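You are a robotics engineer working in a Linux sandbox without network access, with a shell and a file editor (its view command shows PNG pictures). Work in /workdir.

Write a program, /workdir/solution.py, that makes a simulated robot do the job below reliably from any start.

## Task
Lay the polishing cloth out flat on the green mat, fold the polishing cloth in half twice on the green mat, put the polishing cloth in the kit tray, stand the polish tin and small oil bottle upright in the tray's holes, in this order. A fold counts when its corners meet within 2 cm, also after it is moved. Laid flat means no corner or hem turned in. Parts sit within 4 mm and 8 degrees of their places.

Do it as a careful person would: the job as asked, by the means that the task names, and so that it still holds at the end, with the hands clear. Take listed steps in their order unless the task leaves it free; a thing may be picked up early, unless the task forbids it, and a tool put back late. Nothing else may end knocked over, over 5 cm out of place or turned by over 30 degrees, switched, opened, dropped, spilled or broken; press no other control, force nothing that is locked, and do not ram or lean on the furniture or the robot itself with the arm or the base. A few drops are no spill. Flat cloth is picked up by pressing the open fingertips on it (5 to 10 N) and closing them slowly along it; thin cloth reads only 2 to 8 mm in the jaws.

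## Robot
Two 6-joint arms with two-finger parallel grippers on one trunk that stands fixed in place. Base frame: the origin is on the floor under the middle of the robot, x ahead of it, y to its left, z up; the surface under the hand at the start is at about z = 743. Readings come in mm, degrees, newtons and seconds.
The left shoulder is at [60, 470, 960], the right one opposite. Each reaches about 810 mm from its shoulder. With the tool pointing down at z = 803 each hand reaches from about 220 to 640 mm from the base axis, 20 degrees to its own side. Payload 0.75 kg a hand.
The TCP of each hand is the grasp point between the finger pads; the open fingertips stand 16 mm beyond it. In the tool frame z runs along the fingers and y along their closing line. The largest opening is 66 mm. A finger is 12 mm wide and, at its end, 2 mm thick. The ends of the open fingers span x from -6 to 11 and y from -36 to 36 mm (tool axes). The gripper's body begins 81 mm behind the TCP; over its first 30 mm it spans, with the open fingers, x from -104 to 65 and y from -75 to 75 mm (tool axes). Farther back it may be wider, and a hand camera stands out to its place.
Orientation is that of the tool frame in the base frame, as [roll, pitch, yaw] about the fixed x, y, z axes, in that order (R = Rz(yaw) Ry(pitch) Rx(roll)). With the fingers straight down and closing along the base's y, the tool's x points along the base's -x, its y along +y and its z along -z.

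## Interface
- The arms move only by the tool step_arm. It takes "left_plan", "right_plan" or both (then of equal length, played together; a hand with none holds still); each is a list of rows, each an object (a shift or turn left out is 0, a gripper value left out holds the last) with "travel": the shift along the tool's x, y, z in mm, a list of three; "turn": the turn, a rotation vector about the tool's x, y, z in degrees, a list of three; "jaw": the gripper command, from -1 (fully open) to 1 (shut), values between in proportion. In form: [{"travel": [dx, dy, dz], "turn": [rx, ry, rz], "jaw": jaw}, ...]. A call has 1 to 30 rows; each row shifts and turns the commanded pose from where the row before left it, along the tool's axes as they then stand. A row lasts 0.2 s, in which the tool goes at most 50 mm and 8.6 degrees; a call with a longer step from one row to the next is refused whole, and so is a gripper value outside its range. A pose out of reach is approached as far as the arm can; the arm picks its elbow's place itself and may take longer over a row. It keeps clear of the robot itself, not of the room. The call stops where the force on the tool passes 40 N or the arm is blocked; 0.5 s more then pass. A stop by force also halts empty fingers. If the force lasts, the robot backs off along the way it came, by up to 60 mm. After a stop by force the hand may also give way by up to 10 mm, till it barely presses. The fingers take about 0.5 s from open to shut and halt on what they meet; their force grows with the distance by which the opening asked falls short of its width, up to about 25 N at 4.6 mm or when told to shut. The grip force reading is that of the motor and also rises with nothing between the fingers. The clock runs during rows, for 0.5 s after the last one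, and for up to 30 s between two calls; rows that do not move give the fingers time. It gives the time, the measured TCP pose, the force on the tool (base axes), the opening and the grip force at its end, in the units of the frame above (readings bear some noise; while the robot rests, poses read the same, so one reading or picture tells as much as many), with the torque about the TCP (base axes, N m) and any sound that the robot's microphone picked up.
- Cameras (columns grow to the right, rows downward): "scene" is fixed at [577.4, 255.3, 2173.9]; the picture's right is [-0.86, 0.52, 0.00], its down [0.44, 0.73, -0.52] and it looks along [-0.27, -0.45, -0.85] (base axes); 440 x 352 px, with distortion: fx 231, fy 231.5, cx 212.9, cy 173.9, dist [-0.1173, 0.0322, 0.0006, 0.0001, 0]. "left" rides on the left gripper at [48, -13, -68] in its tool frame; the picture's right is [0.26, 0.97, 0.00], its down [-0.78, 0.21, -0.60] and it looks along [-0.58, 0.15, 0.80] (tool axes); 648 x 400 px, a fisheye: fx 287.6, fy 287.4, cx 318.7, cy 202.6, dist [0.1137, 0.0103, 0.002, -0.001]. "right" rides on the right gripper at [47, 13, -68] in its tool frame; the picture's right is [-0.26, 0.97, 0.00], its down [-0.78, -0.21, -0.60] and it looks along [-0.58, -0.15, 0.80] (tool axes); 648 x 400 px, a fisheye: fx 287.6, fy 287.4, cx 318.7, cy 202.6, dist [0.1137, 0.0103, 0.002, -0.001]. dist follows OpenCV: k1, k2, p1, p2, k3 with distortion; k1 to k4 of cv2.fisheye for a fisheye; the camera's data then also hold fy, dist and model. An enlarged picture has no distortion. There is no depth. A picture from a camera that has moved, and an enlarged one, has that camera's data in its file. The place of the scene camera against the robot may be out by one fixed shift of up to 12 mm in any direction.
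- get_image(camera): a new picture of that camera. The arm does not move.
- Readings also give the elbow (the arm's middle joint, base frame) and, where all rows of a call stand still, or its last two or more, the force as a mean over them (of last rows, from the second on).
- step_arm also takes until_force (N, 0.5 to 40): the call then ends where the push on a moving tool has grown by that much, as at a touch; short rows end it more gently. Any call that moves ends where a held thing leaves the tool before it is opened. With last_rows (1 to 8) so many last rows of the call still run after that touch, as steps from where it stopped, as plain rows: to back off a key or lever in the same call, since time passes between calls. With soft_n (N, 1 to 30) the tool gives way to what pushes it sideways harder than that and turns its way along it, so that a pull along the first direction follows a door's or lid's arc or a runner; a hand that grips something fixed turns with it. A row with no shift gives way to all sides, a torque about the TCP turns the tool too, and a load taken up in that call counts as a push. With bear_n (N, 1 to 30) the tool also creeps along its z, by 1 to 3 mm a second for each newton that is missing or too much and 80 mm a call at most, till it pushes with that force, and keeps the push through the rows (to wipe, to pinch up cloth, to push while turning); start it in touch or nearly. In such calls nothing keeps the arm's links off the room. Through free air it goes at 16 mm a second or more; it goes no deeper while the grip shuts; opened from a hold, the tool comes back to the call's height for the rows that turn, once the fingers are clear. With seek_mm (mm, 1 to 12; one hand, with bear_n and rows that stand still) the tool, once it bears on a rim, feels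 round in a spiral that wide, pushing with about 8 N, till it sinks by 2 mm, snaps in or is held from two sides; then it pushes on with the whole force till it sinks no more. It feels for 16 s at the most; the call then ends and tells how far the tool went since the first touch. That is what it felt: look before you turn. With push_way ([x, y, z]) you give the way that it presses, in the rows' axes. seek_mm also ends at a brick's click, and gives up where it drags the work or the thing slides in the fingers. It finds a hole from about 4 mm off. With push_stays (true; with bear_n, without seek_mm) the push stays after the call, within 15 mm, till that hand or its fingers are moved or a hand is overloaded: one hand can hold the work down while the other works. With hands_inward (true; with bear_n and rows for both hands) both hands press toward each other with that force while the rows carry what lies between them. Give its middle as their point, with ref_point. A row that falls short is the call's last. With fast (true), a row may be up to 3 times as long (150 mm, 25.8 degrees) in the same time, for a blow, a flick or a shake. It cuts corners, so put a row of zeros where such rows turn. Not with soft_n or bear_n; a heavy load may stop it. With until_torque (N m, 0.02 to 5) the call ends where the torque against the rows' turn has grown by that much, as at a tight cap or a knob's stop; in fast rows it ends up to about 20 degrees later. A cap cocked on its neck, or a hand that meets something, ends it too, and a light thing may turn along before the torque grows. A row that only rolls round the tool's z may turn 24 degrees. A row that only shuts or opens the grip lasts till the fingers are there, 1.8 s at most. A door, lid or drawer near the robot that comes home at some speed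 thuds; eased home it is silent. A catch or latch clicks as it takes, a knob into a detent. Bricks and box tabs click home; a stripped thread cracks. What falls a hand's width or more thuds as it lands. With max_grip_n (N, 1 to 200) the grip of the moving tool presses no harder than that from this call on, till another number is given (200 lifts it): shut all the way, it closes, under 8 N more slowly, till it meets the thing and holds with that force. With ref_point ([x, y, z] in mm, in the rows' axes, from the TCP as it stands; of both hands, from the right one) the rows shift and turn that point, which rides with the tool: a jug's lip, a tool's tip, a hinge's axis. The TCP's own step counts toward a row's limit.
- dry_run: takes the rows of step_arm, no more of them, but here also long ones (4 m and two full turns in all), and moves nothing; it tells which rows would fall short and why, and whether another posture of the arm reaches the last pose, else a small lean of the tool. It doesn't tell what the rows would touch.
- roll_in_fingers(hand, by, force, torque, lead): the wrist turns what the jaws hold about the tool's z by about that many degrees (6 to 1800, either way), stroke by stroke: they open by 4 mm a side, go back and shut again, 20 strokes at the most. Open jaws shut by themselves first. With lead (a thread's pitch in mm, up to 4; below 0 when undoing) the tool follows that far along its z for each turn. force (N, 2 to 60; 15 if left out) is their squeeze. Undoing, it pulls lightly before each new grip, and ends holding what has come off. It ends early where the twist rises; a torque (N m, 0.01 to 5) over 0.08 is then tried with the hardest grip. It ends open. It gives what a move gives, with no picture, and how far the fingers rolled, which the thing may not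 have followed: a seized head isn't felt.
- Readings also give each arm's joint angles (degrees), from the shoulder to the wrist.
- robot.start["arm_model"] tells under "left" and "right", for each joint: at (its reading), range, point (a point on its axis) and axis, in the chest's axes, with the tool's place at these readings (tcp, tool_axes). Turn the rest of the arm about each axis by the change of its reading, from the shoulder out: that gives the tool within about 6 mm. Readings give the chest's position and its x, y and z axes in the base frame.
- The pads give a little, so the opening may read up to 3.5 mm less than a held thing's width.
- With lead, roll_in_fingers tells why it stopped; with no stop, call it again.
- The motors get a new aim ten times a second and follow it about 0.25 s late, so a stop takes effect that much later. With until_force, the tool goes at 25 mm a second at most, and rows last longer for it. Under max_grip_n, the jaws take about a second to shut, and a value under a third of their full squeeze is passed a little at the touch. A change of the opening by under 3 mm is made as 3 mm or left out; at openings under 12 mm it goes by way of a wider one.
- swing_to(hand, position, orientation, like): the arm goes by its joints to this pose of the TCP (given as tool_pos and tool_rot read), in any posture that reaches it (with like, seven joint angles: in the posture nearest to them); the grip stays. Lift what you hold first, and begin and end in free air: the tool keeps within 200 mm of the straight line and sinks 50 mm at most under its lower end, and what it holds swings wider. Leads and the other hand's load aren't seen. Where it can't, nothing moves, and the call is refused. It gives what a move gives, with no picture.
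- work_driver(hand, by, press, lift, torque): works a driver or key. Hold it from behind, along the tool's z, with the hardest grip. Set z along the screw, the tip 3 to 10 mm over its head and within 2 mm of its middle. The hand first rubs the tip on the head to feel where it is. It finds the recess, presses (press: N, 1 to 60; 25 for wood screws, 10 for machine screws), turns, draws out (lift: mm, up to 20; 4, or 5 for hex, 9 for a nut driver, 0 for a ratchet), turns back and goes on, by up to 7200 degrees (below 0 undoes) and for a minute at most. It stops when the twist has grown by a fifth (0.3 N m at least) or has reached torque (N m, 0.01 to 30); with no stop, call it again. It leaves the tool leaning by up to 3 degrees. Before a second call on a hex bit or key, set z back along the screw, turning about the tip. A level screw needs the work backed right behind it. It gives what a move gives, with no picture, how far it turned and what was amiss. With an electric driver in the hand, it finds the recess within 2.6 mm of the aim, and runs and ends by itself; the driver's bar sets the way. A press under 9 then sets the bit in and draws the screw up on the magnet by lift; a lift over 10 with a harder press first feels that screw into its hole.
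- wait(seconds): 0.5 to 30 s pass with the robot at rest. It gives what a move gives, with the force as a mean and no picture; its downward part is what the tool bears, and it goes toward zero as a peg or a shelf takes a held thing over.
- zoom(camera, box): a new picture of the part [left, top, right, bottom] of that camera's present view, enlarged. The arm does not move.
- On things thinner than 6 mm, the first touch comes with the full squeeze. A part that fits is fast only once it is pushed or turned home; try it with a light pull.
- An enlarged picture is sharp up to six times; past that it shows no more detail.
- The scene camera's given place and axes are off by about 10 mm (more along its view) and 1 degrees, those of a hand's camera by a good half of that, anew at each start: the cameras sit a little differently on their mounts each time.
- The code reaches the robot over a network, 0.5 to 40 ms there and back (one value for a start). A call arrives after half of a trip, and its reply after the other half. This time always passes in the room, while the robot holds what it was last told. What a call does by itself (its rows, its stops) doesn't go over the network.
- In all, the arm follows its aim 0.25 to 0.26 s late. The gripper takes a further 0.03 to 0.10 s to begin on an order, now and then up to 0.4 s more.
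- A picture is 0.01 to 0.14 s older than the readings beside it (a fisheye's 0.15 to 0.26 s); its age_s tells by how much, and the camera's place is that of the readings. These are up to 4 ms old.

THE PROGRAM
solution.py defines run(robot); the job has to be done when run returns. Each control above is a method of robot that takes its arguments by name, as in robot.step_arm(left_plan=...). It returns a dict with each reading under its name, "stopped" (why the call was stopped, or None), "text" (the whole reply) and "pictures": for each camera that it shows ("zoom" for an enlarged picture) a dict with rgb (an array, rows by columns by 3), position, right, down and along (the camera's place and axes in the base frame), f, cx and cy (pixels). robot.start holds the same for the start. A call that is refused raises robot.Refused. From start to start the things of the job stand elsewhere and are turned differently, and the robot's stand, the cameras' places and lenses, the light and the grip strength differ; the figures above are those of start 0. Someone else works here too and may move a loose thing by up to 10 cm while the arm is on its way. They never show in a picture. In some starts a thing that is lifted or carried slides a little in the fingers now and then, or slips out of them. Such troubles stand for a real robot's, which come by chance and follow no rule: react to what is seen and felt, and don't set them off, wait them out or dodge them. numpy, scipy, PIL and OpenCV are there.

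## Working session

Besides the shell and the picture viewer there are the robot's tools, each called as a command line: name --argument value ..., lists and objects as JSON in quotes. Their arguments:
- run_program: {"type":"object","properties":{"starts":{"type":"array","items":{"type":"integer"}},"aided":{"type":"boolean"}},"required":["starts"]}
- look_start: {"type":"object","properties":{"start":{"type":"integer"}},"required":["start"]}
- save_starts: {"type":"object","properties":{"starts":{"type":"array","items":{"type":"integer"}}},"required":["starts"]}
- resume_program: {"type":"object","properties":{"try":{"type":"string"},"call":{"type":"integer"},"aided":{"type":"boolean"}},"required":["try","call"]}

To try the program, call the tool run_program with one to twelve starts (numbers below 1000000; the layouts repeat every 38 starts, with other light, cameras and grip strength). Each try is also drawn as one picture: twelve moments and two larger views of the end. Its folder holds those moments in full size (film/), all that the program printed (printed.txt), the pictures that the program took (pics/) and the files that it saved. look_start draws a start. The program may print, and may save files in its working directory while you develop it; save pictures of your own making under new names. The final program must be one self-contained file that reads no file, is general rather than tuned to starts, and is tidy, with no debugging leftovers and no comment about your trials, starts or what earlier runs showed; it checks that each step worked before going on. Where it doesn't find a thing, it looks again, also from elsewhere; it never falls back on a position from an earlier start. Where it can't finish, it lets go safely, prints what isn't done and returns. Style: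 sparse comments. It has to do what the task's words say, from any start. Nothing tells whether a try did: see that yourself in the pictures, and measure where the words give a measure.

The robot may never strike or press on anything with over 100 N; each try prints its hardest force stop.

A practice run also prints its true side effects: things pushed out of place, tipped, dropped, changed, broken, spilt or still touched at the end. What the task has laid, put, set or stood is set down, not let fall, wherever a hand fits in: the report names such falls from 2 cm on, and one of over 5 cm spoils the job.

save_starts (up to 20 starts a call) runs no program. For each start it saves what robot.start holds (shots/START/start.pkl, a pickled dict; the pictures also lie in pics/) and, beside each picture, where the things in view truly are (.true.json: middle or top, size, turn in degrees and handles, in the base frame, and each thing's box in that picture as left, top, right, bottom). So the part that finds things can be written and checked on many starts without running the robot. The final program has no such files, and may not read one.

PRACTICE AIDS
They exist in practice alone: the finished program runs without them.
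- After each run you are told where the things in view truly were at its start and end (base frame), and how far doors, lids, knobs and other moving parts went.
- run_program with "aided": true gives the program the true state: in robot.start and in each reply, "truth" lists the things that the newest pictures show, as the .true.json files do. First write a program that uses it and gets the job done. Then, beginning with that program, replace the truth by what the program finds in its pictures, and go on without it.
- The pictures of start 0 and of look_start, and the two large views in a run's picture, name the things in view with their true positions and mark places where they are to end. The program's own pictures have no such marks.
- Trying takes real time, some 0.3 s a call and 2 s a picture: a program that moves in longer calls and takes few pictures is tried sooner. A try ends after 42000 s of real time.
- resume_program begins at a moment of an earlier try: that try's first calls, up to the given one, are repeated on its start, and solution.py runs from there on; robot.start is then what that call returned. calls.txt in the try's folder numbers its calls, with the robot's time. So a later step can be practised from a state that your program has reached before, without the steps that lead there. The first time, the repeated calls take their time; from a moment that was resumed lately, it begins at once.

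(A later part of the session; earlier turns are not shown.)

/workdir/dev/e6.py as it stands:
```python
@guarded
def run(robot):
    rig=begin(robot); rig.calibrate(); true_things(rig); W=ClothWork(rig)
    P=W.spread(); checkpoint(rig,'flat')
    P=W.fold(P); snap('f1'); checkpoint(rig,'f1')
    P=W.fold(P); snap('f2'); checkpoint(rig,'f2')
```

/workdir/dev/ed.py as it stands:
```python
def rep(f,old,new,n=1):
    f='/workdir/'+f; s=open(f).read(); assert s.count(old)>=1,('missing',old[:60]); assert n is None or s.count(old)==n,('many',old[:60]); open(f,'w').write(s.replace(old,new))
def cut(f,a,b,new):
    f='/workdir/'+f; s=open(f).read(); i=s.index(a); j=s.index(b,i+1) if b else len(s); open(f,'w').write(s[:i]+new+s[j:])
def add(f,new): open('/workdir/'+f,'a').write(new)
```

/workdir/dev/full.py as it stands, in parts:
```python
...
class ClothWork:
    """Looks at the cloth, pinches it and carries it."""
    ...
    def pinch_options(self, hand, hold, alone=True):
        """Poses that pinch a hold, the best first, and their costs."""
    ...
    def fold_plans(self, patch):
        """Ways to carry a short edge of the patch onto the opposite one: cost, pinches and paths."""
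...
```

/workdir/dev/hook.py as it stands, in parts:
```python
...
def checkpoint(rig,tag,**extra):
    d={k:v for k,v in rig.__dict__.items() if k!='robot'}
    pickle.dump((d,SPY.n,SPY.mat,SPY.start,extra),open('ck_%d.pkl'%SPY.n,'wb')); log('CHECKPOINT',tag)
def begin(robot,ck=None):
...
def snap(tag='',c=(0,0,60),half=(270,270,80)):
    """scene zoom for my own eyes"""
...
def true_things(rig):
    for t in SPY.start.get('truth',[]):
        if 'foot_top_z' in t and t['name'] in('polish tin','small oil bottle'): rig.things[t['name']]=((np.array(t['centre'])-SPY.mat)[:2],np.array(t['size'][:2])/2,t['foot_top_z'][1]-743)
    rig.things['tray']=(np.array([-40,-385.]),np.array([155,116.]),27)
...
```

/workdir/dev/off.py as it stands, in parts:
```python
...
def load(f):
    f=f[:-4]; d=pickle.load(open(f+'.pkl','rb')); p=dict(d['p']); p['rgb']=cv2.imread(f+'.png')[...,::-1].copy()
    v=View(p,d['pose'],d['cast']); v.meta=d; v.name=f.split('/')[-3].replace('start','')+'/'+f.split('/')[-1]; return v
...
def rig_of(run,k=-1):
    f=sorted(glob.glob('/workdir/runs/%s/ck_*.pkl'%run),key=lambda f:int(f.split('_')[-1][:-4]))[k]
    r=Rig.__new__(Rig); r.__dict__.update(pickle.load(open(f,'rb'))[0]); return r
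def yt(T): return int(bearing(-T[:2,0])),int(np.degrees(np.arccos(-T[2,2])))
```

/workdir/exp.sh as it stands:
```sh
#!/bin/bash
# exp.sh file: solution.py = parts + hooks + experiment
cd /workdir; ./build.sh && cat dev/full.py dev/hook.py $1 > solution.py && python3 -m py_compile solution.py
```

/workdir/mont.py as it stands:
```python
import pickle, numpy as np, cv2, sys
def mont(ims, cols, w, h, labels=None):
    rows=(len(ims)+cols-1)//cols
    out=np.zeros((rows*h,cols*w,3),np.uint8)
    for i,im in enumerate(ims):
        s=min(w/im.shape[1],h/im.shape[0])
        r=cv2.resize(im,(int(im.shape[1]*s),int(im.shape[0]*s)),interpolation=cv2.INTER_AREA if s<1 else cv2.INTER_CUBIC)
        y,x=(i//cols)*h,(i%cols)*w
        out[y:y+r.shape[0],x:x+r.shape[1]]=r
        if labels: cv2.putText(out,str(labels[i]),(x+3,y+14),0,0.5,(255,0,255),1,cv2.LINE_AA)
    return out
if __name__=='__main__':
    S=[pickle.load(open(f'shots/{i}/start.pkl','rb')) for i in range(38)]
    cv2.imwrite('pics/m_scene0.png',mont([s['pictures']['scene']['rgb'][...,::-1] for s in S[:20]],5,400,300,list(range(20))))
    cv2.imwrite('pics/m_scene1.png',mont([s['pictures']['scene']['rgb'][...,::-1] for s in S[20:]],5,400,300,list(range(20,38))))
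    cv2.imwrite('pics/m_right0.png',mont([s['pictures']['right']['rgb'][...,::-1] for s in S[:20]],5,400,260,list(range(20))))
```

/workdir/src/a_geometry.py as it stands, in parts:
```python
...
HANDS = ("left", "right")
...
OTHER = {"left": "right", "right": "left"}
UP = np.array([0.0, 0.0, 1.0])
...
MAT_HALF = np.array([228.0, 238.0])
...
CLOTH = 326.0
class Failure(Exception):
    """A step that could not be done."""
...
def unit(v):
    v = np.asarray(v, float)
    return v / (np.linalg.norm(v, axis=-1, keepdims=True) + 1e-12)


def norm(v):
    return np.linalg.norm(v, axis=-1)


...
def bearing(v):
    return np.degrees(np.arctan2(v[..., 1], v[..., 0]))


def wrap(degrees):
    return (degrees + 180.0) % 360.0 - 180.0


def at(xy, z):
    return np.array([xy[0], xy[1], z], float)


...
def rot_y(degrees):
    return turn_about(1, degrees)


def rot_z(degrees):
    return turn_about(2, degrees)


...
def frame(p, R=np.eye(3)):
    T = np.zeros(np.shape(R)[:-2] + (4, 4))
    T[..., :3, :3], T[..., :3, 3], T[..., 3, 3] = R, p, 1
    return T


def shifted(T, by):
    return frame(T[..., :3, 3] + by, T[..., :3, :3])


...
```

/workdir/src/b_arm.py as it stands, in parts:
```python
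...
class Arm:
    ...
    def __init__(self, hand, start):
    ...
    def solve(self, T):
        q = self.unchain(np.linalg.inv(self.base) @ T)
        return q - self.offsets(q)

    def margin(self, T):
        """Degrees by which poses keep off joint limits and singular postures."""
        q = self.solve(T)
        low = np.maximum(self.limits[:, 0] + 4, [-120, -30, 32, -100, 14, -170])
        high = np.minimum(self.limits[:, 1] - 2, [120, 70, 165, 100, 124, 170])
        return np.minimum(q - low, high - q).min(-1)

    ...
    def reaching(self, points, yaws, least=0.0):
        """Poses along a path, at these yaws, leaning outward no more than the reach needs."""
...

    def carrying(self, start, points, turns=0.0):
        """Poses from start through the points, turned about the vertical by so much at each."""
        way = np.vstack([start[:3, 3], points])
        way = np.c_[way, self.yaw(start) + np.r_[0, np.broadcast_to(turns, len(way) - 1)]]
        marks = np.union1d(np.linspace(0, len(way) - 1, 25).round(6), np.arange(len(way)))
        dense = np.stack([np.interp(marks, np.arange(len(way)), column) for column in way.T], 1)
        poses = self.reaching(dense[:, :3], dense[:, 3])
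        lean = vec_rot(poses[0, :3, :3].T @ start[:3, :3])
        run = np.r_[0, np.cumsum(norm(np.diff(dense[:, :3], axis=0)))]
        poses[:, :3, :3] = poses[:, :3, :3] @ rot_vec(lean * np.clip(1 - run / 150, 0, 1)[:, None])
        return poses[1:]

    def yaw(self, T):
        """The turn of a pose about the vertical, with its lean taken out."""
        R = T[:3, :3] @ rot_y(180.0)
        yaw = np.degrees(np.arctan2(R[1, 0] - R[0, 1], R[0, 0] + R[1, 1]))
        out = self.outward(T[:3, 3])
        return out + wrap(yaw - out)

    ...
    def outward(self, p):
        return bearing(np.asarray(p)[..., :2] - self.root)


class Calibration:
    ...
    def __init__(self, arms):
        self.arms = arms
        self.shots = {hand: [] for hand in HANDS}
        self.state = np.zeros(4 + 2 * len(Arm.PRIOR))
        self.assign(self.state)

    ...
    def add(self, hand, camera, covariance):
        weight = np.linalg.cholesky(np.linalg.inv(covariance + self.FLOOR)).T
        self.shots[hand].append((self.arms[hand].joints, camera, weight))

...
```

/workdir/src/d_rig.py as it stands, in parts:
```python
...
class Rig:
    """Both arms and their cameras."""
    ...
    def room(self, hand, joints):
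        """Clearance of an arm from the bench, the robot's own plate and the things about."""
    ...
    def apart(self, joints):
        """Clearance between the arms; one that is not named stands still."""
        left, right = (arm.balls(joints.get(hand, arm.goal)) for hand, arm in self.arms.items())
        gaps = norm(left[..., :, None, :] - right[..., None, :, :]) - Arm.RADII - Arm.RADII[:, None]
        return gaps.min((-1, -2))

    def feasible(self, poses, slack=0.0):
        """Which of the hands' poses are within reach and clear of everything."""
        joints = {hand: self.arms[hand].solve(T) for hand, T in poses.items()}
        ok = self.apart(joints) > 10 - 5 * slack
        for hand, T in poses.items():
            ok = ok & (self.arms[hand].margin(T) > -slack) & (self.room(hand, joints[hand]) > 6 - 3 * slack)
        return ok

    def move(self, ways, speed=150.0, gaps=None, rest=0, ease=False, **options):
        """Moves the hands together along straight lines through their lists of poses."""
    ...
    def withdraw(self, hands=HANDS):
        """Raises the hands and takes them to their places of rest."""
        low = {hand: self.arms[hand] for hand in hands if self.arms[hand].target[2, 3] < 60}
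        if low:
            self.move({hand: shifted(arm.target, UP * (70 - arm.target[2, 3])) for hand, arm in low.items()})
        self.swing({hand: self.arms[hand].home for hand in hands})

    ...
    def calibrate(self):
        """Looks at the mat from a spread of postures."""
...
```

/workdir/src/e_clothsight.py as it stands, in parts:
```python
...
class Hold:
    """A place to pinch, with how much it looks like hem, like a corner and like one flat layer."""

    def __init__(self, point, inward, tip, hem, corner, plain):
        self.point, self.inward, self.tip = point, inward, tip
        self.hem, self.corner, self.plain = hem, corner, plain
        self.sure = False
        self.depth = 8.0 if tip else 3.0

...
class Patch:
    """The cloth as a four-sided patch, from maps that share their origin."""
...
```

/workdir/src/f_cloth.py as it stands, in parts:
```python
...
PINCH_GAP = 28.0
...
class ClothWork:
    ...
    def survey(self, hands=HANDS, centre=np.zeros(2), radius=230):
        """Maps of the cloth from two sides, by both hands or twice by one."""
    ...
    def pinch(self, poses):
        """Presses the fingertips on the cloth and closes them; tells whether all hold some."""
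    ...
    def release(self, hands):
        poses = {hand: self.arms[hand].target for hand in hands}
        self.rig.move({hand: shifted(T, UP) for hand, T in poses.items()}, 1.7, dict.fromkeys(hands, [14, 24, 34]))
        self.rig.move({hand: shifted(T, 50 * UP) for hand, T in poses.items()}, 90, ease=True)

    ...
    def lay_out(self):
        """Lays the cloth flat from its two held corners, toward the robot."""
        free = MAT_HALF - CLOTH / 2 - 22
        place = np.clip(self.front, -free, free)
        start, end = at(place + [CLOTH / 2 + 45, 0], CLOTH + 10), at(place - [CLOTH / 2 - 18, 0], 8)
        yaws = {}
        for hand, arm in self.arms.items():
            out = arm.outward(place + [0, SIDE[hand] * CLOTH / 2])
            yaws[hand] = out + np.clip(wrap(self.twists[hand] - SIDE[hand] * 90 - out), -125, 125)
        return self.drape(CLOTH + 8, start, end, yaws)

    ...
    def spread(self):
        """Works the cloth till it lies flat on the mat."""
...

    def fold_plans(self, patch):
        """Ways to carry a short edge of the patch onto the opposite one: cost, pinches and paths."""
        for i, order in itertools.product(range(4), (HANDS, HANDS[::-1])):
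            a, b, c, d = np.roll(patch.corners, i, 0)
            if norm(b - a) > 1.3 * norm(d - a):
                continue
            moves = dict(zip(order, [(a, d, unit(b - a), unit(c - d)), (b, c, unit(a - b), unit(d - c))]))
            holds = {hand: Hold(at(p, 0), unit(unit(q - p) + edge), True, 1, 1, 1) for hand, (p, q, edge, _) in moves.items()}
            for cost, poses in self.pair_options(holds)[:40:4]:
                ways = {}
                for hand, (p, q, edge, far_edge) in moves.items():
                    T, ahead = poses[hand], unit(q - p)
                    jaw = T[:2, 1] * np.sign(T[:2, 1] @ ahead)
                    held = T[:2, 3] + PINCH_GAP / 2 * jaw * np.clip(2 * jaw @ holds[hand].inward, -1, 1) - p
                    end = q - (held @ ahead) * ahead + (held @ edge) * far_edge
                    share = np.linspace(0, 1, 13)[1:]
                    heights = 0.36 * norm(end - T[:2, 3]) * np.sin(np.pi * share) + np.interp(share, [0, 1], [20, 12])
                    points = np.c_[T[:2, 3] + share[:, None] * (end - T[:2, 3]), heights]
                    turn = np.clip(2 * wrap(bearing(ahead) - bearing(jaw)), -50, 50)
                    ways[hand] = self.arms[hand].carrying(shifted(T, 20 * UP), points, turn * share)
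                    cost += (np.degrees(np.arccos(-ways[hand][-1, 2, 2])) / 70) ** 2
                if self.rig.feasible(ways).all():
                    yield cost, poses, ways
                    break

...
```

```bash
cd /workdir/dev && cat > t17.py <<'E'
from off import *
for s in (0,1,18):
    rig=rig_of('009_start%d'%s); W=ClothWork(rig); free=MAT_HALF-CLOTH/2-22; c=np.clip(W.front,-free,free)
    po=W.pair_options; fe=rig.feasible
    def po_(h):
        r=po(h); print(' pairs',[(k.point[:2].astype(int).tolist(),len(W.pinch_options(x,k)[0])) for x,k in sorted(h.items())],len(r)); return r[:4]
    def fe_(p,slack=0):
        r=fe(p,slack)
        if len(p)==2 and all(np.ndim(T)==3 for T in p.values()):
            J={h:rig.arms[h].solve(T) for h,T in p.items()}
            print('   apart',rig.apart(J)[::4].astype(int),[(int(rig.arms[h].margin(p[h]).min()),int(rig.room(h,J[h]).min()),yt(p[h][0]),yt(p[h][-1])) for h in HANDS])
        return r
    W.pair_options=po_; rig.feasible=fe_
    for name,box in (('f1',[[-163,-163],[163,-163],[163,163],[-163,163]]),('f2',[[-163,-163],[-3,-163],[-3,163],[-163,163]]))[s!=18:]:
        print(s,name); P=types.SimpleNamespace(corners=c+np.array(box,float)); list(W.fold_plans(P))
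E
python3 t17.py
```

```text
0 f2
 pairs [([-206, -143], 12), ([-46, -143], 78)] 347
   apart [ 24   5  -8 -31 -42 -52] [(1, 35, (-53, 19), (-5, 0)), (4, 8, (7, 0), (-14, 46))]
 pairs [([-46, -143], 0), ([-206, -143], 61)] 0
 pairs [([-46, 182], 61), ([-206, 182], 12)] 184
   apart [ 24   5  -8 -31 -42 -50] [(3, 10, (-7, 0), (14, 44)), (1, 35, (53, 19), (5, 0))]
 pairs [([-206, 182], 56), ([-46, 182], 0)] 0
1 f2
 pairs [([-126, -216], 16), ([33, -216], 65)] 44
   apart [  8   0   5 -17 -35 -53] [(0, 33, (-68, 8), (-20, 0)), (1, 7, (-2, 0), (-6, 48))]
 pairs [([33, -216], 9), ([-126, -216], 40)] 22
   apart [ 15 -30 -62 -53 -49 -46] [(5, 45, (-85, 37), (-38, 0)), (4, 16, (-14, 10), (13, 25))]
 pairs [([33, 110], 76), ([-126, 110], 5)] 122
   apart [ 16   5  -2  -1  -8 -31] [(4, 25, (-6, 0), (9, 29)), (4, 27, (85, 25), (37, 0))]
 pairs [([-126, 110], 48), ([33, 110], 0)] 0
18 f1
 pairs [([-206, -110], 6), ([120, -110], 20)] 120
   apart [78 56 47 42 50 60] [(5, 45, (-49, 31), (-1, 0)), (-21, 4, (9, 25), (-24, 57))]
 pairs [([120, -110], 0), ([-206, -110], 72)] 0
 pairs [([-206, 216], 74), ([-206, -110], 72)] 5328
   apart [ 79  78  78  78  84 104] [(4, -5, (-79, 0), (-102, 24)), (4, 34, (91, 0), (89, 19))]
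 pairs [([-206, -110], 6), ([-206, 216], 17)] 0
 pairs [([120, 216], 0), ([-206, 216], 17)] 0
 pairs [([-206, 216], 74), ([120, 216], 0)] 0
 pairs [([120, -110], 0), ([120, 216], 0)] 0
 pairs [([120, 216], 0), ([120, -110], 20)] 0
18 f2
 pairs [([-206, -110], 6), ([-46, -110], 80)] 338
   apart [ 37  10 -17 -38 -37 -59] [(5, 45, (-49, 31), (-1, 0)), (0, 7, (3, 0), (-13, 48))]
 pairs [([-46, -110], 0), ([-206, -110], 72)] 0
 pairs [([-46, 216], 58), ([-206, 216], 17)] 386
   apart [ 26  -3 -40 -37 -53 -33] [(-4, -4, (-5, 0), (18, 58)), (3, 46, (34, 25), (-14, 0))]
 pairs [([-206, 216], 74), ([-46, 216], 0)] 0
```

```bash
cd /workdir && python3 - <<'E'
import sys,pickle; sys.path.insert(0,'/workdir/dev')
from ed import *
rep('src/b_arm.py','def carrying(self, start, points, turns=0.0):','def carrying(self, start, points, turns=0.0, least=0.0):')
rep('src/b_arm.py','self.reaching(dense[:, :3], dense[:, 3])','self.reaching(dense[:, :3], dense[:, 3], least)')
cut('src/f_cloth.py','    def fold_plans',None,'''    def fold_ways(self, hand, corner, goal, edge, far_edge):
        """Ways for one hand to pinch a corner and bring it over onto another: costs, pinches, paths."""
        arm, ahead = self.arms[hand], unit(goal - corner)
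        hold = Hold(at(corner, 0), unit(ahead + edge))
        share = np.linspace(0, 1, 13)[1:]
        found, yaws = [], []
        for T, cost in zip(*self.pinch_options(hand, hold)):
            jaw = T[:2, 1] * np.sign(T[:2, 1] @ ahead)
            yaws.append(round(bearing(jaw)))
            if yaws.count(yaws[-1]) not in (1, 4):
                continue
            held = T[:2, 3] + PINCH_GAP / 2 * jaw * np.clip(2 * jaw @ hold.inward, -1, 1) - corner
            travel = goal - (held @ ahead) * ahead + (held @ edge) * far_edge - T[:2, 3]
            heights = 0.36 * norm(travel) * np.sin(np.pi * share) + 20 - 8 * share
            points = np.c_[T[:2, 3] + share[:, None] * travel, heights]
            mirror = 2 * wrap(bearing(ahead) - bearing(jaw))
            easy = wrap(arm.outward(points[-1]) - arm.yaw(T))
            for turn, least in itertools.product({np.clip(mirror, easy - k, easy + k) for k in (15, 50)}, (0, 30)):
                way = arm.carrying(shifted(T, 20 * UP), points, turn * share, least)
                if self.rig.feasible({hand: way, OTHER[hand]: self.arms[OTHER[hand]].home}).all():
                    lean = np.degrees(np.arccos(-way[-1, 2, 2].clip(-1, 1)))
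                    extra = (lean / 80) ** 2 + (mirror / 200) ** 2 + ((turn - mirror) / 150) ** 2
                    found.append((cost + extra, T, way))
        return found

    def fold_plans(self, corners):
        """For each way to fold a patch across its length: the cost, the pinches, the paths, the new corners."""
        for i, order in itertools.product(range(4), (HANDS, HANDS[::-1])):
            a, b, c, d = np.roll(corners, i, 0)
            moves = dict(zip(order, [(a, d, unit(b - a), unit(c - d)), (b, c, unit(a - b), unit(d - c))]))
            reach = max(norm(np.array(moves[hand][:2]) - self.arms[hand].root).max() for hand in HANDS)
            if norm(b - a) > 1.3 * norm(d - a) or reach > 790 or unit(moves["left"][0] - moves["right"][0])[1] < -0.5:
                continue
            options = [self.fold_ways(hand, *moves[hand]) for hand in HANDS]
            if not all(options):
                continue
            left, right = (np.array([self.arms[hand].solve(np.array([T, *way[1::2]])) for _, T, way in found])
                           for hand, found in zip(HANDS, options))
            room = np.array([self.rig.apart({"left": joints, "right": right}).min(-1) for joints in left])
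            costs = np.add.outer(*([option[0] for option in found] for found in options)) + 9 * (room < 14)
            best = np.unravel_index(np.argmin(costs), costs.shape)
            if costs[best] < 9:
                picks = {hand: found[k] for hand, found, k in zip(HANDS, options, best)}
                yield (costs[best], {hand: pick[1] for hand, pick in picks.items()},
                       {hand: pick[2] for hand, pick in picks.items()}, np.array([(a + d) / 2, (b + c) / 2, c, d]))

    def fold_plan(self, corners, folds):
        """The best next fold of so many that remain, or None."""
        plans = []
        for cost, *plan in self.fold_plans(corners):
            rest = self.fold_plan(plan[-1], folds - 1) if folds > 1 else [0]
            if rest:
                plans.append((cost + rest[0], *plan))
        return min(plans, key=lambda plan: plan[0], default=None)

    def fold(self, patch, folds):
        plan = self.fold_plan(patch.corners, folds)
        if not plan:
            raise Failure("the cloth lies out of reach for folding")
        _, poses, ways, corners = plan
        if self.pinch(poses):
            self.rig.move({hand: way[:-4] for hand, way in ways.items()}, 110, ease=True)
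            self.rig.move({hand: way[-4:] for hand, way in ways.items()}, 50)
        self.release(HANDS)
        return Patch(self.survey(HANDS, corners.mean(0), norm(corners[0] - corners[2]) / 2))
''')
rep('src/e_clothsight.py','def __init__(self, point, inward, tip, hem, corner, plain):','def __init__(self, point, inward, tip=True, hem=1.0, corner=1.0, plain=1.0):')
add('dev/off.py','''import json
def ideal(s):
    st=pickle.load(open('/workdir/shots/%d/start.pkl'%s,'rb')); rig=Rig(types.SimpleNamespace(start=st)); T={}
    for f in glob.glob('/workdir/shots/%d/pics/*.true.json'%s):
        for t in json.load(open(f))['things']: T.setdefault(t['name'],{}).update(t)
    if 'green mat' not in T: return None
    mat=np.array(T['green mat']['top']); rig.mat=mat
    for a in rig.arms.values(): a.base=frame(-mat); a.goal=a.solve(a.home)
    for n in('polish tin','small oil bottle'):
        if n in T: t=T[n]; rig.things[n]=((np.array(t['centre'])-mat)[:2],np.array(t['size'][:2])/2,t['foot_top_z'][1]-743)
    rig.things['tray']=(np.array([-40,-385.]),np.array([155,116.]),27); return rig
''')
E
./exp.sh dev/e6.py; cd dev; cat > t16.py <<'E'
from off import *
box=np.array([[-163,-163],[163,-163],[163,163],[-163,163.]])
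for s in map(int,sys.argv[1:]):
    rig=ideal(s); W=ClothWork(rig); t=time.time(); print(s,rig.mat[:2],[v[0] for v in rig.things.values()][:2])
    for x in (-50,-10,30):
        print('  ',x,[(lambda p:'%.2f'%p[0] if p else '----')(W.fold_plan(box+[x,y],2)) for y in (-60,-40,-20,0,20,40,60)])
    print(time.time()-t)
E
(python3 t16.py 0 1 3 7 > /tmp/a.txt &  python3 t16.py 18 25 26 2 > /tmp/b.txt; wait); cat /tmp/a.txt /tmp/b.txt
```

```text
0 [493. -19.] [array([-180.,  299.]), array([-45., 290.])]
   -50 ['----', '----', '----', '----', '----', '----', '----']
   -10 ['----', '----', '----', '----', '----', '----', '----']
   30 ['----', '----', '----', '----', '----', '----', '----']
36.93848514556885
1 [393.  81.] [array([-42., 310.]), array([202., 305.])]
   -50 ['----', '----', '----', '----', '----', '----', '----']
   -10 ['----', '----', '----', '----', '----', '----', '----']
   30 ['----', '----', '----', '----', '----', '----', '----']
18.257141828536987
3 [443. 131.] [array([ 54., 291.]), array([-181.,  292.])]
   -50 ['----', '----', '----', '----', '----', '----', '----']
   -10 ['----', '----', '----', '----', '----', '----', '----']
   30 ['----', '----', '----', '----', '----', '----', '----']
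17.4100124835968
7 [393. -69.] [array([-142.,  311.]), array([111., 315.])]
   -50 ['----', '----', '----', '----', '----', '----', '----']
   -10 ['----', '----', '----', '----', '----', '----', '----']
   30 ['----', '----', '----', '----', '----', '----', '----']
18.99092936515808
18 [543. -69.] [array([-22., 349.]), array([ 16., 277.])]
   -50 ['----', '----', '----', '----', '----', '----', '----']
   -10 ['----', '----', '----', '----', '----', '----', '----']
   30 ['----', '----', '----', '----', '----', '----', '----']
13.453598499298096
25 [493.  81.] [array([-164.,  307.]), array([ 19., 290.])]
   -50 ['----', '----', '----', '----', '----', '----', '----']
   -10 ['----', '----', '----', '----', '----', '----', '----']
   30 ['----', '----', '----', '----', '----', '----', '----']
29.268139839172363
26 [393. 131.] [array([-113.,  305.]), array([113., 285.])]
   -50 ['----', '----', '----', '----', '----', '----', '----']
   -10 ['----', '----', '----', '----', '----', '----', '----']
   30 ['----', '----', '----', '----', '----', '----', '----']
12.391590595245361
2 [443.  31.] [array([-115.,  310.]), array([-44., 308.])]
   -50 ['----', '----', '----', '----', '----', '----', '----']
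   -10 ['----', '----', '----', '----', '----', '----', '----']
   30 ['----', '----', '----', '----', '----', '----', '----']
31.579925298690796
```

```bash
cd /workdir/dev; cat > t17.py <<'E'
from off import *
rig=ideal(0); W=ClothWork(rig); A=rig.arms
a,b,c,d=np.array([[-203,-143],[-43,-143],[-43,183],[-203,183.]])
for h,m in (('left',(a,d,unit(b-a),unit(c-d))),('right',(b,c,unit(a-b),unit(d-c)))):
    print(h,[(round(o[0],2),yt(o[1]),yt(o[2][-1])) for o in W.fold_ways(h,*m)].__repr__().replace('np.float64',''))
# best possible clearance at given y over all orientations
def allposes(h,p):
    d,t,w=(x.ravel() for x in np.meshgrid(np.arange(-90,91,15),np.arange(0,70,10),np.arange(-120,121,30)))
    o=A[h].outward(p)+d; T=frame(p,rot_z(o)@rot_y(-t)@rot_z(w)@rot_y(180.)); ok=(A[h].margin(T)>0)&(rig.room(h,A[h].solve(T))>6); return A[h].solve(T[ok]),np.c_[d,t,w][ok]
for y in (-130,0,170):
    (L,l),(R,r)=allposes('left',np.array([-195,y,12.])),allposes('right',np.array([-50,y,12.]))
    M=np.array([rig.apart({'left':q,'right':R}) for q in L]); i,j=np.unravel_index(M.argmax(),M.shape); print(y,len(L),len(R),M.max(),l[i],r[j])
    M2=M[l[:,0]==0][:,r[:,0]==0]; i,j=np.unravel_index(M2.argmax(),M2.shape); print('  outward only',M2.max(),l[l[:,0]==0][i],r[r[:,0]==0][j])
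E
python3 t17.py
```

```text
left [((1.16), (-70, 24), (-36, 0)), ((0.88), (-70, 24), (-1, 0)), ((1.54), (-85, 24), (-36, 0)), ((1.22), (-85, 24), (-1, 0)), ((0.85), (-55, 24), (-37, 0)), ((0.61), (-55, 24), (-2, 0)), ((2.58), (-100, 29), (-66, 0)), ((2.04), (-100, 29), (-101, 0)), ((1.87), (-85, 42), (-36, 0)), ((1.55), (-85, 42), (-1, 0)), ((2.38), (-115, 42), (-66, 0)), ((1.88), (-115, 42), (-101, 0))]
right [((0.58), (38, 0), (-1, 46)), ((0.58), (38, 0), (-1, 46)), ((0.78), (38, 0), (37, 46)), ((0.78), (38, 0), (37, 46)), ((0.44), (23, 0), (-1, 46)), ((0.44), (23, 0), (-1, 46)), ((0.59), (23, 0), (37, 46)), ((0.59), (23, 0), (37, 46)), ((0.79), (53, 0), (0, 46)), ((0.79), (53, 0), (0, 46)), ((1.04), (53, 0), (37, 46)), ((1.04), (53, 0), (37, 46)), ((1.38), (68, 0), (38, 46)), ((1.38), (68, 0), (38, 46)), ((1.09), (68, 0), (0, 46)), ((1.09), (68, 0), (0, 46)), ((0.37), (8, 0), (-1, 46)), ((0.37), (8, 0), (-1, 46)), ((0.48), (8, 0), (37, 46)), ((0.48), (8, 0), (37, 46)), ((0.44), (-6, 0), (36, 46)), ((0.44), (-6, 0), (36, 46)), ((0.39), (-6, 0), (-1, 46)), ((0.39), (-6, 0), (-1, 46)), ((1.8), (83, 0), (38, 46)), ((1.8), (83, 0), (38, 46)), ((1.46), (83, 0), (0, 46)), ((1.46), (83, 0), (0, 46)), ((2.64), (98, 0), (80, 46)), ((2.64), (98, 0), (80, 46)), ((2.12), (98, 0), (119, 46)), ((2.12), (98, 0), (119, 46)), ((0.49), (-21, 0), (36, 46)), ((0.49), (-21, 0), (36, 46)), ((0.47), (-21, 0), (11, 46)), ((0.47), (-21, 0), (11, 46)), ((0.67), (38, 18), (-1, 46)), ((0.67), (38, 18), (-1, 46)), ((0.87), (38, 18), (37, 46)), ((0.87), (38, 18), (37, 46)), ((0.53), (23, 18), (-1, 46)), ((0.53), (23, 18), (-1, 46)), ((0.68), (23, 18), (37, 46)), ((0.68), (23, 18), (37, 46)), ((0.88), (53, 18), (0, 46)), ((0.88), (53, 18), (0, 46)), ((1.13), (53, 18), (37, 46)), ((1.13), (53, 18),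 (37, 46)), ((0.46), (8, 18), (-1, 46)), ((0.46), (8, 18), (-1, 46)), ((0.57), (8, 18), (37, 46)), ((0.57), (8, 18), (37, 46)), ((1.47), (68, 18), (38, 46)), ((1.47), (68, 18), (38, 46)), ((1.18), (68, 18), (0, 46)), ((1.18), (68, 18), (0, 46)), ((0.64), (-36, 0), (36, 48)), ((0.64), (-36, 0), (36, 48)), ((0.64), (-36, 0), (27, 48)), ((0.64), (-36, 0), (27, 48)), ((0.53), (-6, 18), (36, 46)), ((0.53), (-6, 18), (36, 46)), ((0.48), (-6, 18), (-1, 46)), ((0.48), (-6, 18), (-1, 46)), ((1.89), (83, 18), (38, 46)), ((1.89), (83, 18), (38, 46)), ((1.55), (83, 18), (0, 46)), ((1.55), (83, 18), (0, 46)), ((2.26), (113, 0), (81, 48)), ((2.26), (113, 0), (81, 48)), ((1.78), (113, 0), (120, 48)), ((1.78), (113, 0), (120, 48)), ((2.73), (98, 18), (80, 46)), ((2.73), (98, 18), (80, 46)), ((2.21), (98, 18), (119, 46)), ((2.21), (98, 18), (119, 46)), ((0.58), (-21, 18), (36, 46)), ((0.58), (-21, 18), (36, 46)), ((0.56), (-21, 18), (11, 46)), ((0.56), (-21, 18), (11, 46)), ((0.73), (-36, 18), (36, 48)), ((0.73), (-36, 18), (36, 48)), ((0.73), (-36, 18), (27, 48)), ((0.73), (-36, 18), (27, 48)), ((2.35), (113, 18), (81, 48)), ((2.35), (113, 18), (81, 48)), ((1.87), (113, 18), (120, 48)), ((1.87), (113, 18), (120, 48))]
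-130 94 521 112.09730845266702 [15 40 90] [  90   40 -120]
  outward only 49.10417532010506 [  0  40 120] [  0   0 -90]
0 415 502 105.17397572731005 [15 30 90] [  75   40 -120]
  outward only 30.986890583178464 [  0  10 -90] [  0   0 -30]
170 364 6 52.1555302818869 [ -45   40 -120] [15 50  0]Traceback (most recent call last):
  File "/workdir/dev/t17.py", line 13, in <module>
    M2=M[l[:,0]==0][:,r[:,0]==0]; i,j=np.unravel_index(M2.argmax(),M2.shape); print('  outward only',M2.max(),l[l[:,0]==0][i],r[r[:,0]==0][j])
                                                       ~~~~~~~~~^^
ValueError: attempt to get argmax of an empty sequence
```

```bash
cd /workdir && python3 - <<'E'
import sys,pickle; sys.path.insert(0,'/workdir/dev')
from ed import *
rep('src/f_cloth.py','''        place = np.clip(self.front, -free, free)
''','''        place = np.clip(self.front, -free, [free[0], 20])
''')
rep('src/f_cloth.py','''        hold = Hold(at(corner, 0), unit(ahead + edge))
''','''        hold = Hold(at(corner, 0), unit(ahead + edge))
''')
E
cat > dev/e6.py <<'E'
def mid_fold(W,P):
    rig=W.rig; O=[]
    for i in range(4):
        a,b,c,d=np.roll(P.corners,i,0)
        if norm(b-a)<norm(d-a):
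            for h in HANDS: O+=[(*o,h,(a+b+3*c+3*d)/8) for o in W.fold_ways(h,(a+b)/2,(c+d)/2,np.zeros(2),np.zeros(2))]
    c,T,way,h,m=min(O,key=lambda o:o[0]); rig.withdraw([OTHER[h]]); W.pinch({h:T})
    n=len(way)
    for i,j in((0,n//2),(n//2,n-7),(n-7,n-3),(n-3,n)): rig.move({h:way[i:j]},90,ease=True); snap('m')
    W.release([h]); return Patch(W.survey(HANDS,m,120))
@guarded
def run(robot):
    rig=begin(robot); rig.calibrate(); true_things(rig); W=ClothWork(rig)
    P=W.spread(); checkpoint(rig,'flat')
    fp=W.fold_plans; W.fold_plans=lambda c:[(p[0]+.01*p[3].mean(0)[0],*p[1:]) for p in fp(c)]
    P=W.fold(P,1); snap('f1'); checkpoint(rig,'f1')
    P=mid_fold(W,P); snap('f2'); checkpoint(rig,'f2')
E
./exp.sh dev/e6.py
```

```text
(no output)
```

run_program --starts '[0,1,2,3,5,7,9,18,25,26]' --aided true

```text
start 0: the program ran to its end; ended at 1548 s after 778 calls; force stops 0; side effects: none; picture: runs/013_start0/film.png
truly, at the start (base frame, mm): polishing cloth middle [527.0, -31.0, 758.0], its own corners [[487.0, 74.0, 751.0], [524.0, -35.0, 744.0], [611.0, -105.0, 747.0], [472.0, 26.0, 749.0]], 24% lying open; green mat top [493.0, -19.0, 743.0], turned -90.0 degrees; kit tray top [414.0, -404.0, 745.0], turned -90.0 degrees; polish tin middle [313.0, 280.0, 754.0], turned -92.0 degrees; small oil bottle middle [448.0, 271.0, 777.0], turned 172.0 degrees; kit tray middle [453.0, -404.0, 755.0], turned -90.0 degrees
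truly, at the end (base frame, mm): polishing cloth middle [391.0, 2.0, 751.0], its own corners [[546.0, 4.0, 757.0], [305.0, -186.0, 762.0], [504.0, 15.0, 755.0], [305.0, 184.0, 748.0]], 45% lying open; green mat top [493.0, -19.0, 743.0], turned -90.0 degrees; kit tray top [414.0, -404.0, 745.0], turned -90.0 degrees; polish tin middle [313.0, 280.0, 754.0], turned -92.0 degrees; small oil bottle middle [448.0, 271.0, 777.0], turned 172.0 degrees; kit tray middle [453.0, -404.0, 755.0], turned -90.0 degrees
EXC Failure('the cloth could not be laid flat')

start 1: the program ran to its end; ended at 302 s after 158 calls; force stops 0; side effects: none; picture: runs/013_start1/film.png
truly, at the start (base frame, mm): polishing cloth middle [370.0, 15.0, 760.0], its own corners [[332.0, 120.0, 744.0], [368.0, 17.0, 744.0], [432.0, -127.0, 744.0], [307.0, 67.0, 744.0]], 27% lying open; green mat top [393.0, 81.0, 743.0], turned -90.0 degrees; kit tray top [314.0, -304.0, 745.0], turned -90.0 degrees; polish tin middle [351.0, 391.0, 754.0], turned -119.0 degrees; small oil bottle middle [595.0, 386.0, 777.0], turned -56.0 degrees; four-slot shelf middle [383.0, 780.0, 746.0], turned -90.0 degrees; three-slot shelf middle [473.0, 780.0, 746.0], turned -90.0 degrees; kit tray middle [353.0, -304.0, 755.0], turned -90.0 degrees; sample fob middle [554.0, 766.0, 760.0], turned -90.0 degrees; sample fob middle [554.0, 719.0, 760.0], turned -90.0 degrees; yellow sample disc middle [602.0, 731.0, 773.0], turned -90.0 degrees; red sample disc middle [602.0, 789.0, 773.0], turned -90.0 degrees; sample holder middle [578.0, 790.0, 748.0], turned -90.0 degrees
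truly, at the end (base frame, mm): polishing cloth middle [375.0, -113.0, 764.0], its own corners [[459.0, -139.0, 744.0], [404.0, -97.0, 759.0], [371.0, 4.0, 744.0], [392.0, -40.0, 753.0]], 18% lying open; green mat top [393.0, 81.0, 743.0], turned -90.0 degrees; kit tray top [314.0, -304.0, 745.0], turned -90.0 degrees; polish tin middle [351.0, 391.0, 754.0], turned -119.0 degrees; small oil bottle middle [595.0, 386.0, 777.0], turned -56.0 degrees; kit tray middle [353.0, -304.0, 755.0], turned -90.0 degrees; teal dowel middle [340.0, -649.0, 783.0], turned -90.0 degrees; teal dowel middle [378.0, -649.0, 783.0], turned -90.0 degrees; teal dowel middle [302.0, -649.0, 783.0], turned -90.0 degrees; teal dowel middle [416.0, -649.0, 783.0], turned -90.0 degrees; teal dowel middle [454.0, -649.0, 783.0], turned -90.0 degrees; dowel holder middle [378.0, -649.0, 751.0], turned -90.0 degrees
EXC Failure('a move was out of reach or in the way of something')

start 2: the program ran to its end; ended at 1462 s after 740 calls; force stops 0; side effects: none; picture: runs/013_start2/film.png
truly, at the start (base frame, mm): polishing cloth middle [461.0, 38.0, 761.0], its own corners [[397.0, 115.0, 745.0], [430.0, 17.0, 744.0], [559.0, -60.0, 744.0], [391.0, 71.0, 749.0]], 19% lying open; green mat top [443.0, 31.0, 743.0], turned -90.0 degrees; kit tray top [364.0, -354.0, 745.0], turned -90.0 degrees; polish tin middle [328.0, 341.0, 754.0], turned 94.0 degrees; small oil bottle middle [399.0, 339.0, 777.0], turned 99.0 degrees; kit tray middle [403.0, -354.0, 755.0], turned -90.0 degrees
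truly, at the end (base frame, mm): polishing cloth middle [422.0, 177.0, 764.0], its own corners [[449.0, 44.0, 746.0], [443.0, 143.0, 752.0], [331.0, 182.0, 754.0], [379.0, 152.0, 762.0]], 19% lying open; green mat top [443.0, 31.0, 743.0], turned -90.0 degrees; kit tray top [364.0, -354.0, 745.0], turned -90.0 degrees; polish tin middle [328.0, 341.0, 754.0], turned 94.0 degrees; small oil bottle middle [399.0, 339.0, 777.0], turned 99.0 degrees; four-slot shelf middle [433.0, 730.0, 746.0], turned -90.0 degrees
EXC Failure('a move was out of reach or in the way of something')

start 3: the program ran to its end; ended at 62 s after 43 calls; force stops 0; side effects: none; picture: runs/013_start3/film.png
truly, at the start (base frame, mm): polishing cloth middle [380.0, 110.0, 761.0], its own corners [[317.0, 189.0, 744.0], [388.0, 115.0, 744.0], [488.0, 10.0, 744.0], [319.0, 130.0, 748.0]], 21% lying open; green mat top [443.0, 131.0, 743.0], turned -90.0 degrees; kit tray top [364.0, -254.0, 745.0], turned -90.0 degrees; polish tin middle [497.0, 422.0, 754.0], turned 90.0 degrees; small oil bottle middle [262.0, 423.0, 777.0], turned -114.0 degrees; kit tray middle [403.0, -254.0, 755.0], turned -90.0 degrees
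truly, at the end (base frame, mm): polishing cloth middle [444.0, -62.0, 760.0], its own corners [[466.0, -60.0, 744.0], [369.0, -54.0, 744.0], [428.0, -18.0, 754.0], [520.0, -53.0, 772.0]], 17% lying open; green mat top [443.0, 131.0, 743.0], turned -90.0 degrees; kit tray top [364.0, -254.0, 745.0], turned -90.0 degrees; polish tin middle [497.0, 422.0, 754.0], turned 90.0 degrees; small oil bottle middle [262.0, 423.0, 777.0], turned -114.0 degrees; kit tray middle [403.0, -254.0, 755.0], turned -90.0 degrees; teal dowel middle [352.0, -599.0, 783.0], turned -90.0 degrees; teal dowel middle [390.0, -599.0, 783.0], turned -90.0 degrees; teal dowel middle [428.0, -599.0, 783.0], turned -90.0 degrees; teal dowel middle [466.0, -599.0, 783.0], turned -90.0 degrees; dowel holder middle [428.0, -599.0, 751.0], turned -90.0 degrees; teal dowel middle [504.0, -599.0, 783.0], turned -90.0 degrees
EXC Failure('a move was out of reach or in the way of something')

start 5: the program ran to its end; ended at 469 s after 266 calls; force stops 0; side effects: none; picture: runs/013_start5/film.png
truly, at the start (base frame, mm): polishing cloth middle [582.0, -43.0, 759.0], its own corners [[525.0, 72.0, 744.0], [584.0, -44.0, 744.0], [669.0, -143.0, 744.0], [479.0, -66.0, 744.0]], 30% lying open; green mat top [493.0, -19.0, 743.0], turned -90.0 degrees; kit tray top [414.0, -404.0, 745.0], turned -90.0 degrees; polish tin middle [427.0, 292.0, 754.0], turned 145.0 degrees; small oil bottle middle [528.0, 276.0, 777.0], turned 164.0 degrees; kit tray middle [453.0, -404.0, 755.0], turned -90.0 degrees
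truly, at the end (base frame, mm): polishing cloth middle [341.0, 46.0, 751.0], its own corners [[262.0, 131.0, 752.0], [261.0, 127.0, 757.0], [279.0, 80.0, 760.0], [263.0, -35.0, 744.0]], 30% lying open; green mat top [493.0, -19.0, 743.0], turned -90.0 degrees; kit tray top [414.0, -404.0, 745.0], turned -90.0 degrees; polish tin middle [427.0, 292.0, 754.0], turned 145.0 degrees; small oil bottle middle [528.0, 276.0, 777.0], turned 164.0 degrees

start 7: the program ran to its end; ended at 329 s after 171 calls; force stops 0; side effects: none; picture: runs/013_start7/film.png
truly, at the start (base frame, mm): polishing cloth middle [419.0, -140.0, 759.0], its own corners [[383.0, -40.0, 744.0], [418.0, -135.0, 744.0], [520.0, -235.0, 744.0], [349.0, -121.0, 744.0]], 27% lying open; green mat top [393.0, -69.0, 743.0], turned -90.0 degrees; kit tray top [314.0, -454.0, 745.0], turned -90.0 degrees; polish tin middle [251.0, 242.0, 754.0], turned 137.0 degrees; small oil bottle middle [504.0, 246.0, 777.0], turned 69.0 degrees; kit tray middle [353.0, -454.0, 755.0], turned -90.0 degrees
truly, at the end (base frame, mm): polishing cloth middle [643.0, -219.0, 759.0], its own corners [[632.0, -129.0, 742.0], [636.0, -248.0, 743.0], [582.0, -260.0, 755.0], [539.0, -162.0, 744.0]], 20% lying open; green mat top [393.0, -69.0, 743.0], turned -90.0 degrees; kit tray top [314.0, -454.0, 745.0], turned -90.0 degrees; polish tin middle [251.0, 242.0, 754.0], turned 137.0 degrees; small oil bottle middle [504.0, 246.0, 777.0], turned 69.0 degrees; teak offcut middle [768.0, -429.0, 751.0], turned -102.0 degrees
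EXC Failure('a move was out of reach or in the way of something')

start 9: the program ran to its end; ended at 1179 s after 594 calls; force stops 0; side effects: none; picture: runs/013_start9/film.png
truly, at the start (base frame, mm): polishing cloth middle [453.0, 56.0, 759.0], its own corners [[372.0, 121.0, 744.0], [456.0, 43.0, 744.0], [599.0, 23.0, 753.0], [383.0, 73.0, 768.0]], 25% lying open; green mat top [443.0, 31.0, 743.0], turned -90.0 degrees; kit tray top [364.0, -354.0, 745.0], turned -90.0 degrees; polish tin middle [422.0, 354.0, 754.0], turned -35.0 degrees; small oil bottle middle [260.0, 338.0, 777.0], turned 52.0 degrees; kit tray middle [403.0, -354.0, 755.0], turned -90.0 degrees
truly, at the end (base frame, mm): polishing cloth middle [374.0, 8.0, 747.0], its own corners [[297.0, -148.0, 748.0], [311.0, 146.0, 756.0], [502.0, 180.0, 751.0], [527.0, -121.0, 756.0]], 78% lying open; green mat top [443.0, 31.0, 743.0], turned -90.0 degrees; kit tray top [364.0, -354.0, 745.0], turned -90.0 degrees; polish tin middle [422.0, 354.0, 754.0], turned -35.0 degrees; small oil bottle middle [260.0, 338.0, 777.0], turned 52.0 degrees; kit tray middle [403.0, -354.0, 755.0], turned -90.0 degrees
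EXC Failure('the cloth could not be laid flat')

start 18: the program ran to its end; ended at 402 s after 220 calls; force stops 0; side effects: none; picture: runs/013_start18/film.png
truly, at the start (base frame, mm): polishing cloth middle [522.0, -119.0, 756.0], its own corners [[451.0, -15.0, 744.0], [534.0, -125.0, 744.0], [637.0, -224.0, 744.0], [450.0, -128.0, 744.0]], 28% lying open; green mat top [543.0, -69.0, 743.0], turned -90.0 degrees; kit tray top [464.0, -454.0, 745.0], turned -90.0 degrees; polish tin middle [521.0, 280.0, 754.0], turned -161.0 degrees; small oil bottle middle [559.0, 208.0, 777.0], turned 171.0 degrees; four-slot shelf middle [533.0, 630.0, 746.0], turned -90.0 degrees; three-slot shelf middle [623.0, 630.0, 746.0], turned -90.0 degrees; kit tray middle [503.0, -454.0, 755.0], turned -90.0 degrees; sample fob middle [704.0, 616.0, 760.0], turned -90.0 degrees; sample fob middle [704.0, 569.0, 760.0], turned -90.0 degrees; sample holder middle [728.0, 640.0, 748.0], turned -90.0 degrees; red sample disc middle [752.0, 639.0, 773.0], turned -90.0 degrees; yellow sample disc middle [752.0, 581.0, 773.0], turned -90.0 degrees
truly, at the end (base frame, mm): polishing cloth middle [481.0, 23.0, 748.0], its own corners [[442.0, -31.0, 761.0], [332.0, 103.0, 754.0], [640.0, 119.0, 744.0], [489.0, -40.0, 747.0]], 48% lying open; green mat top [543.0, -69.0, 743.0], turned -90.0 degrees; kit tray top [464.0, -454.0, 745.0], turned -90.0 degrees; polish tin middle [521.0, 280.0, 754.0], turned -161.0 degrees; small oil bottle middle [559.0, 208.0, 777.0], turned 171.0 degrees

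start 25: the program ran to its end; ended at 203 s after 125 calls; force stops 0; side effects: none; picture: runs/013_start25/film.png
truly, at the start (base frame, mm): polishing cloth middle [459.0, 85.0, 756.0], its own corners [[372.0, 138.0, 744.0], [453.0, 63.0, 744.0], [587.0, 59.0, 749.0], [372.0, 69.0, 744.0]], 25% lying open; green mat top [493.0, 81.0, 743.0], turned -90.0 degrees; kit tray top [414.0, -304.0, 745.0], turned -90.0 degrees; polish tin middle [329.0, 388.0, 754.0], turned 165.0 degrees; small oil bottle middle [512.0, 371.0, 777.0], turned 117.0 degrees
truly, at the end (base frame, mm): polishing cloth middle [451.0, 14.0, 745.0], its own corners [[634.0, 147.0, 744.0], [579.0, -162.0, 755.0], [281.0, -120.0, 757.0], [317.0, 196.0, 756.0]], 97% lying open; green mat top [493.0, 81.0, 743.0], turned -90.0 degrees; kit tray top [414.0, -304.0, 745.0], turned -90.0 degrees; polish tin middle [329.0, 388.0, 754.0], turned 165.0 degrees; small oil bottle middle [512.0, 371.0, 777.0], turned 117.0 degrees; kit tray middle [453.0, -304.0, 755.0], turned -90.0 degrees

start 26: the program ran to its end; ended at 1112 s after 544 calls; force stops 0; side effects: none; picture: runs/013_start26/film.png
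truly, at the start (base frame, mm): polishing cloth middle [347.0, 136.0, 759.0], its own corners [[265.0, 191.0, 744.0], [342.0, 139.0, 744.0], [487.0, 90.0, 744.0], [275.0, 114.0, 744.0]], 27% lying open; green mat top [393.0, 131.0, 743.0], turned -90.0 degrees; kit tray top [314.0, -254.0, 745.0], turned -90.0 degrees; polish tin middle [280.0, 436.0, 754.0], turned 155.0 degrees; small oil bottle middle [506.0, 416.0, 777.0], turned 86.0 degrees; kit tray middle [353.0, -254.0, 755.0], turned -90.0 degrees
truly, at the end (base frame, mm): polishing cloth middle [424.0, 241.0, 752.0], its own corners [[359.0, 97.0, 755.0], [431.0, 135.0, 756.0], [317.0, 370.0, 756.0], [461.0, 255.0, 771.0]], 40% lying open; green mat top [393.0, 131.0, 743.0], turned -90.0 degrees; kit tray top [314.0, -254.0, 745.0], turned -90.0 degrees; polish tin middle [280.0, 436.0, 754.0], turned 155.0 degrees; small oil bottle middle [506.0, 416.0, 777.0], turned 86.0 degrees; kit tray middle [353.0, -254.0, 755.0], turned -90.0 degrees; teak offcut middle [768.0, -229.0, 751.0], turned -102.0 degrees
EXC Failure('the cloth could not be laid flat')
```

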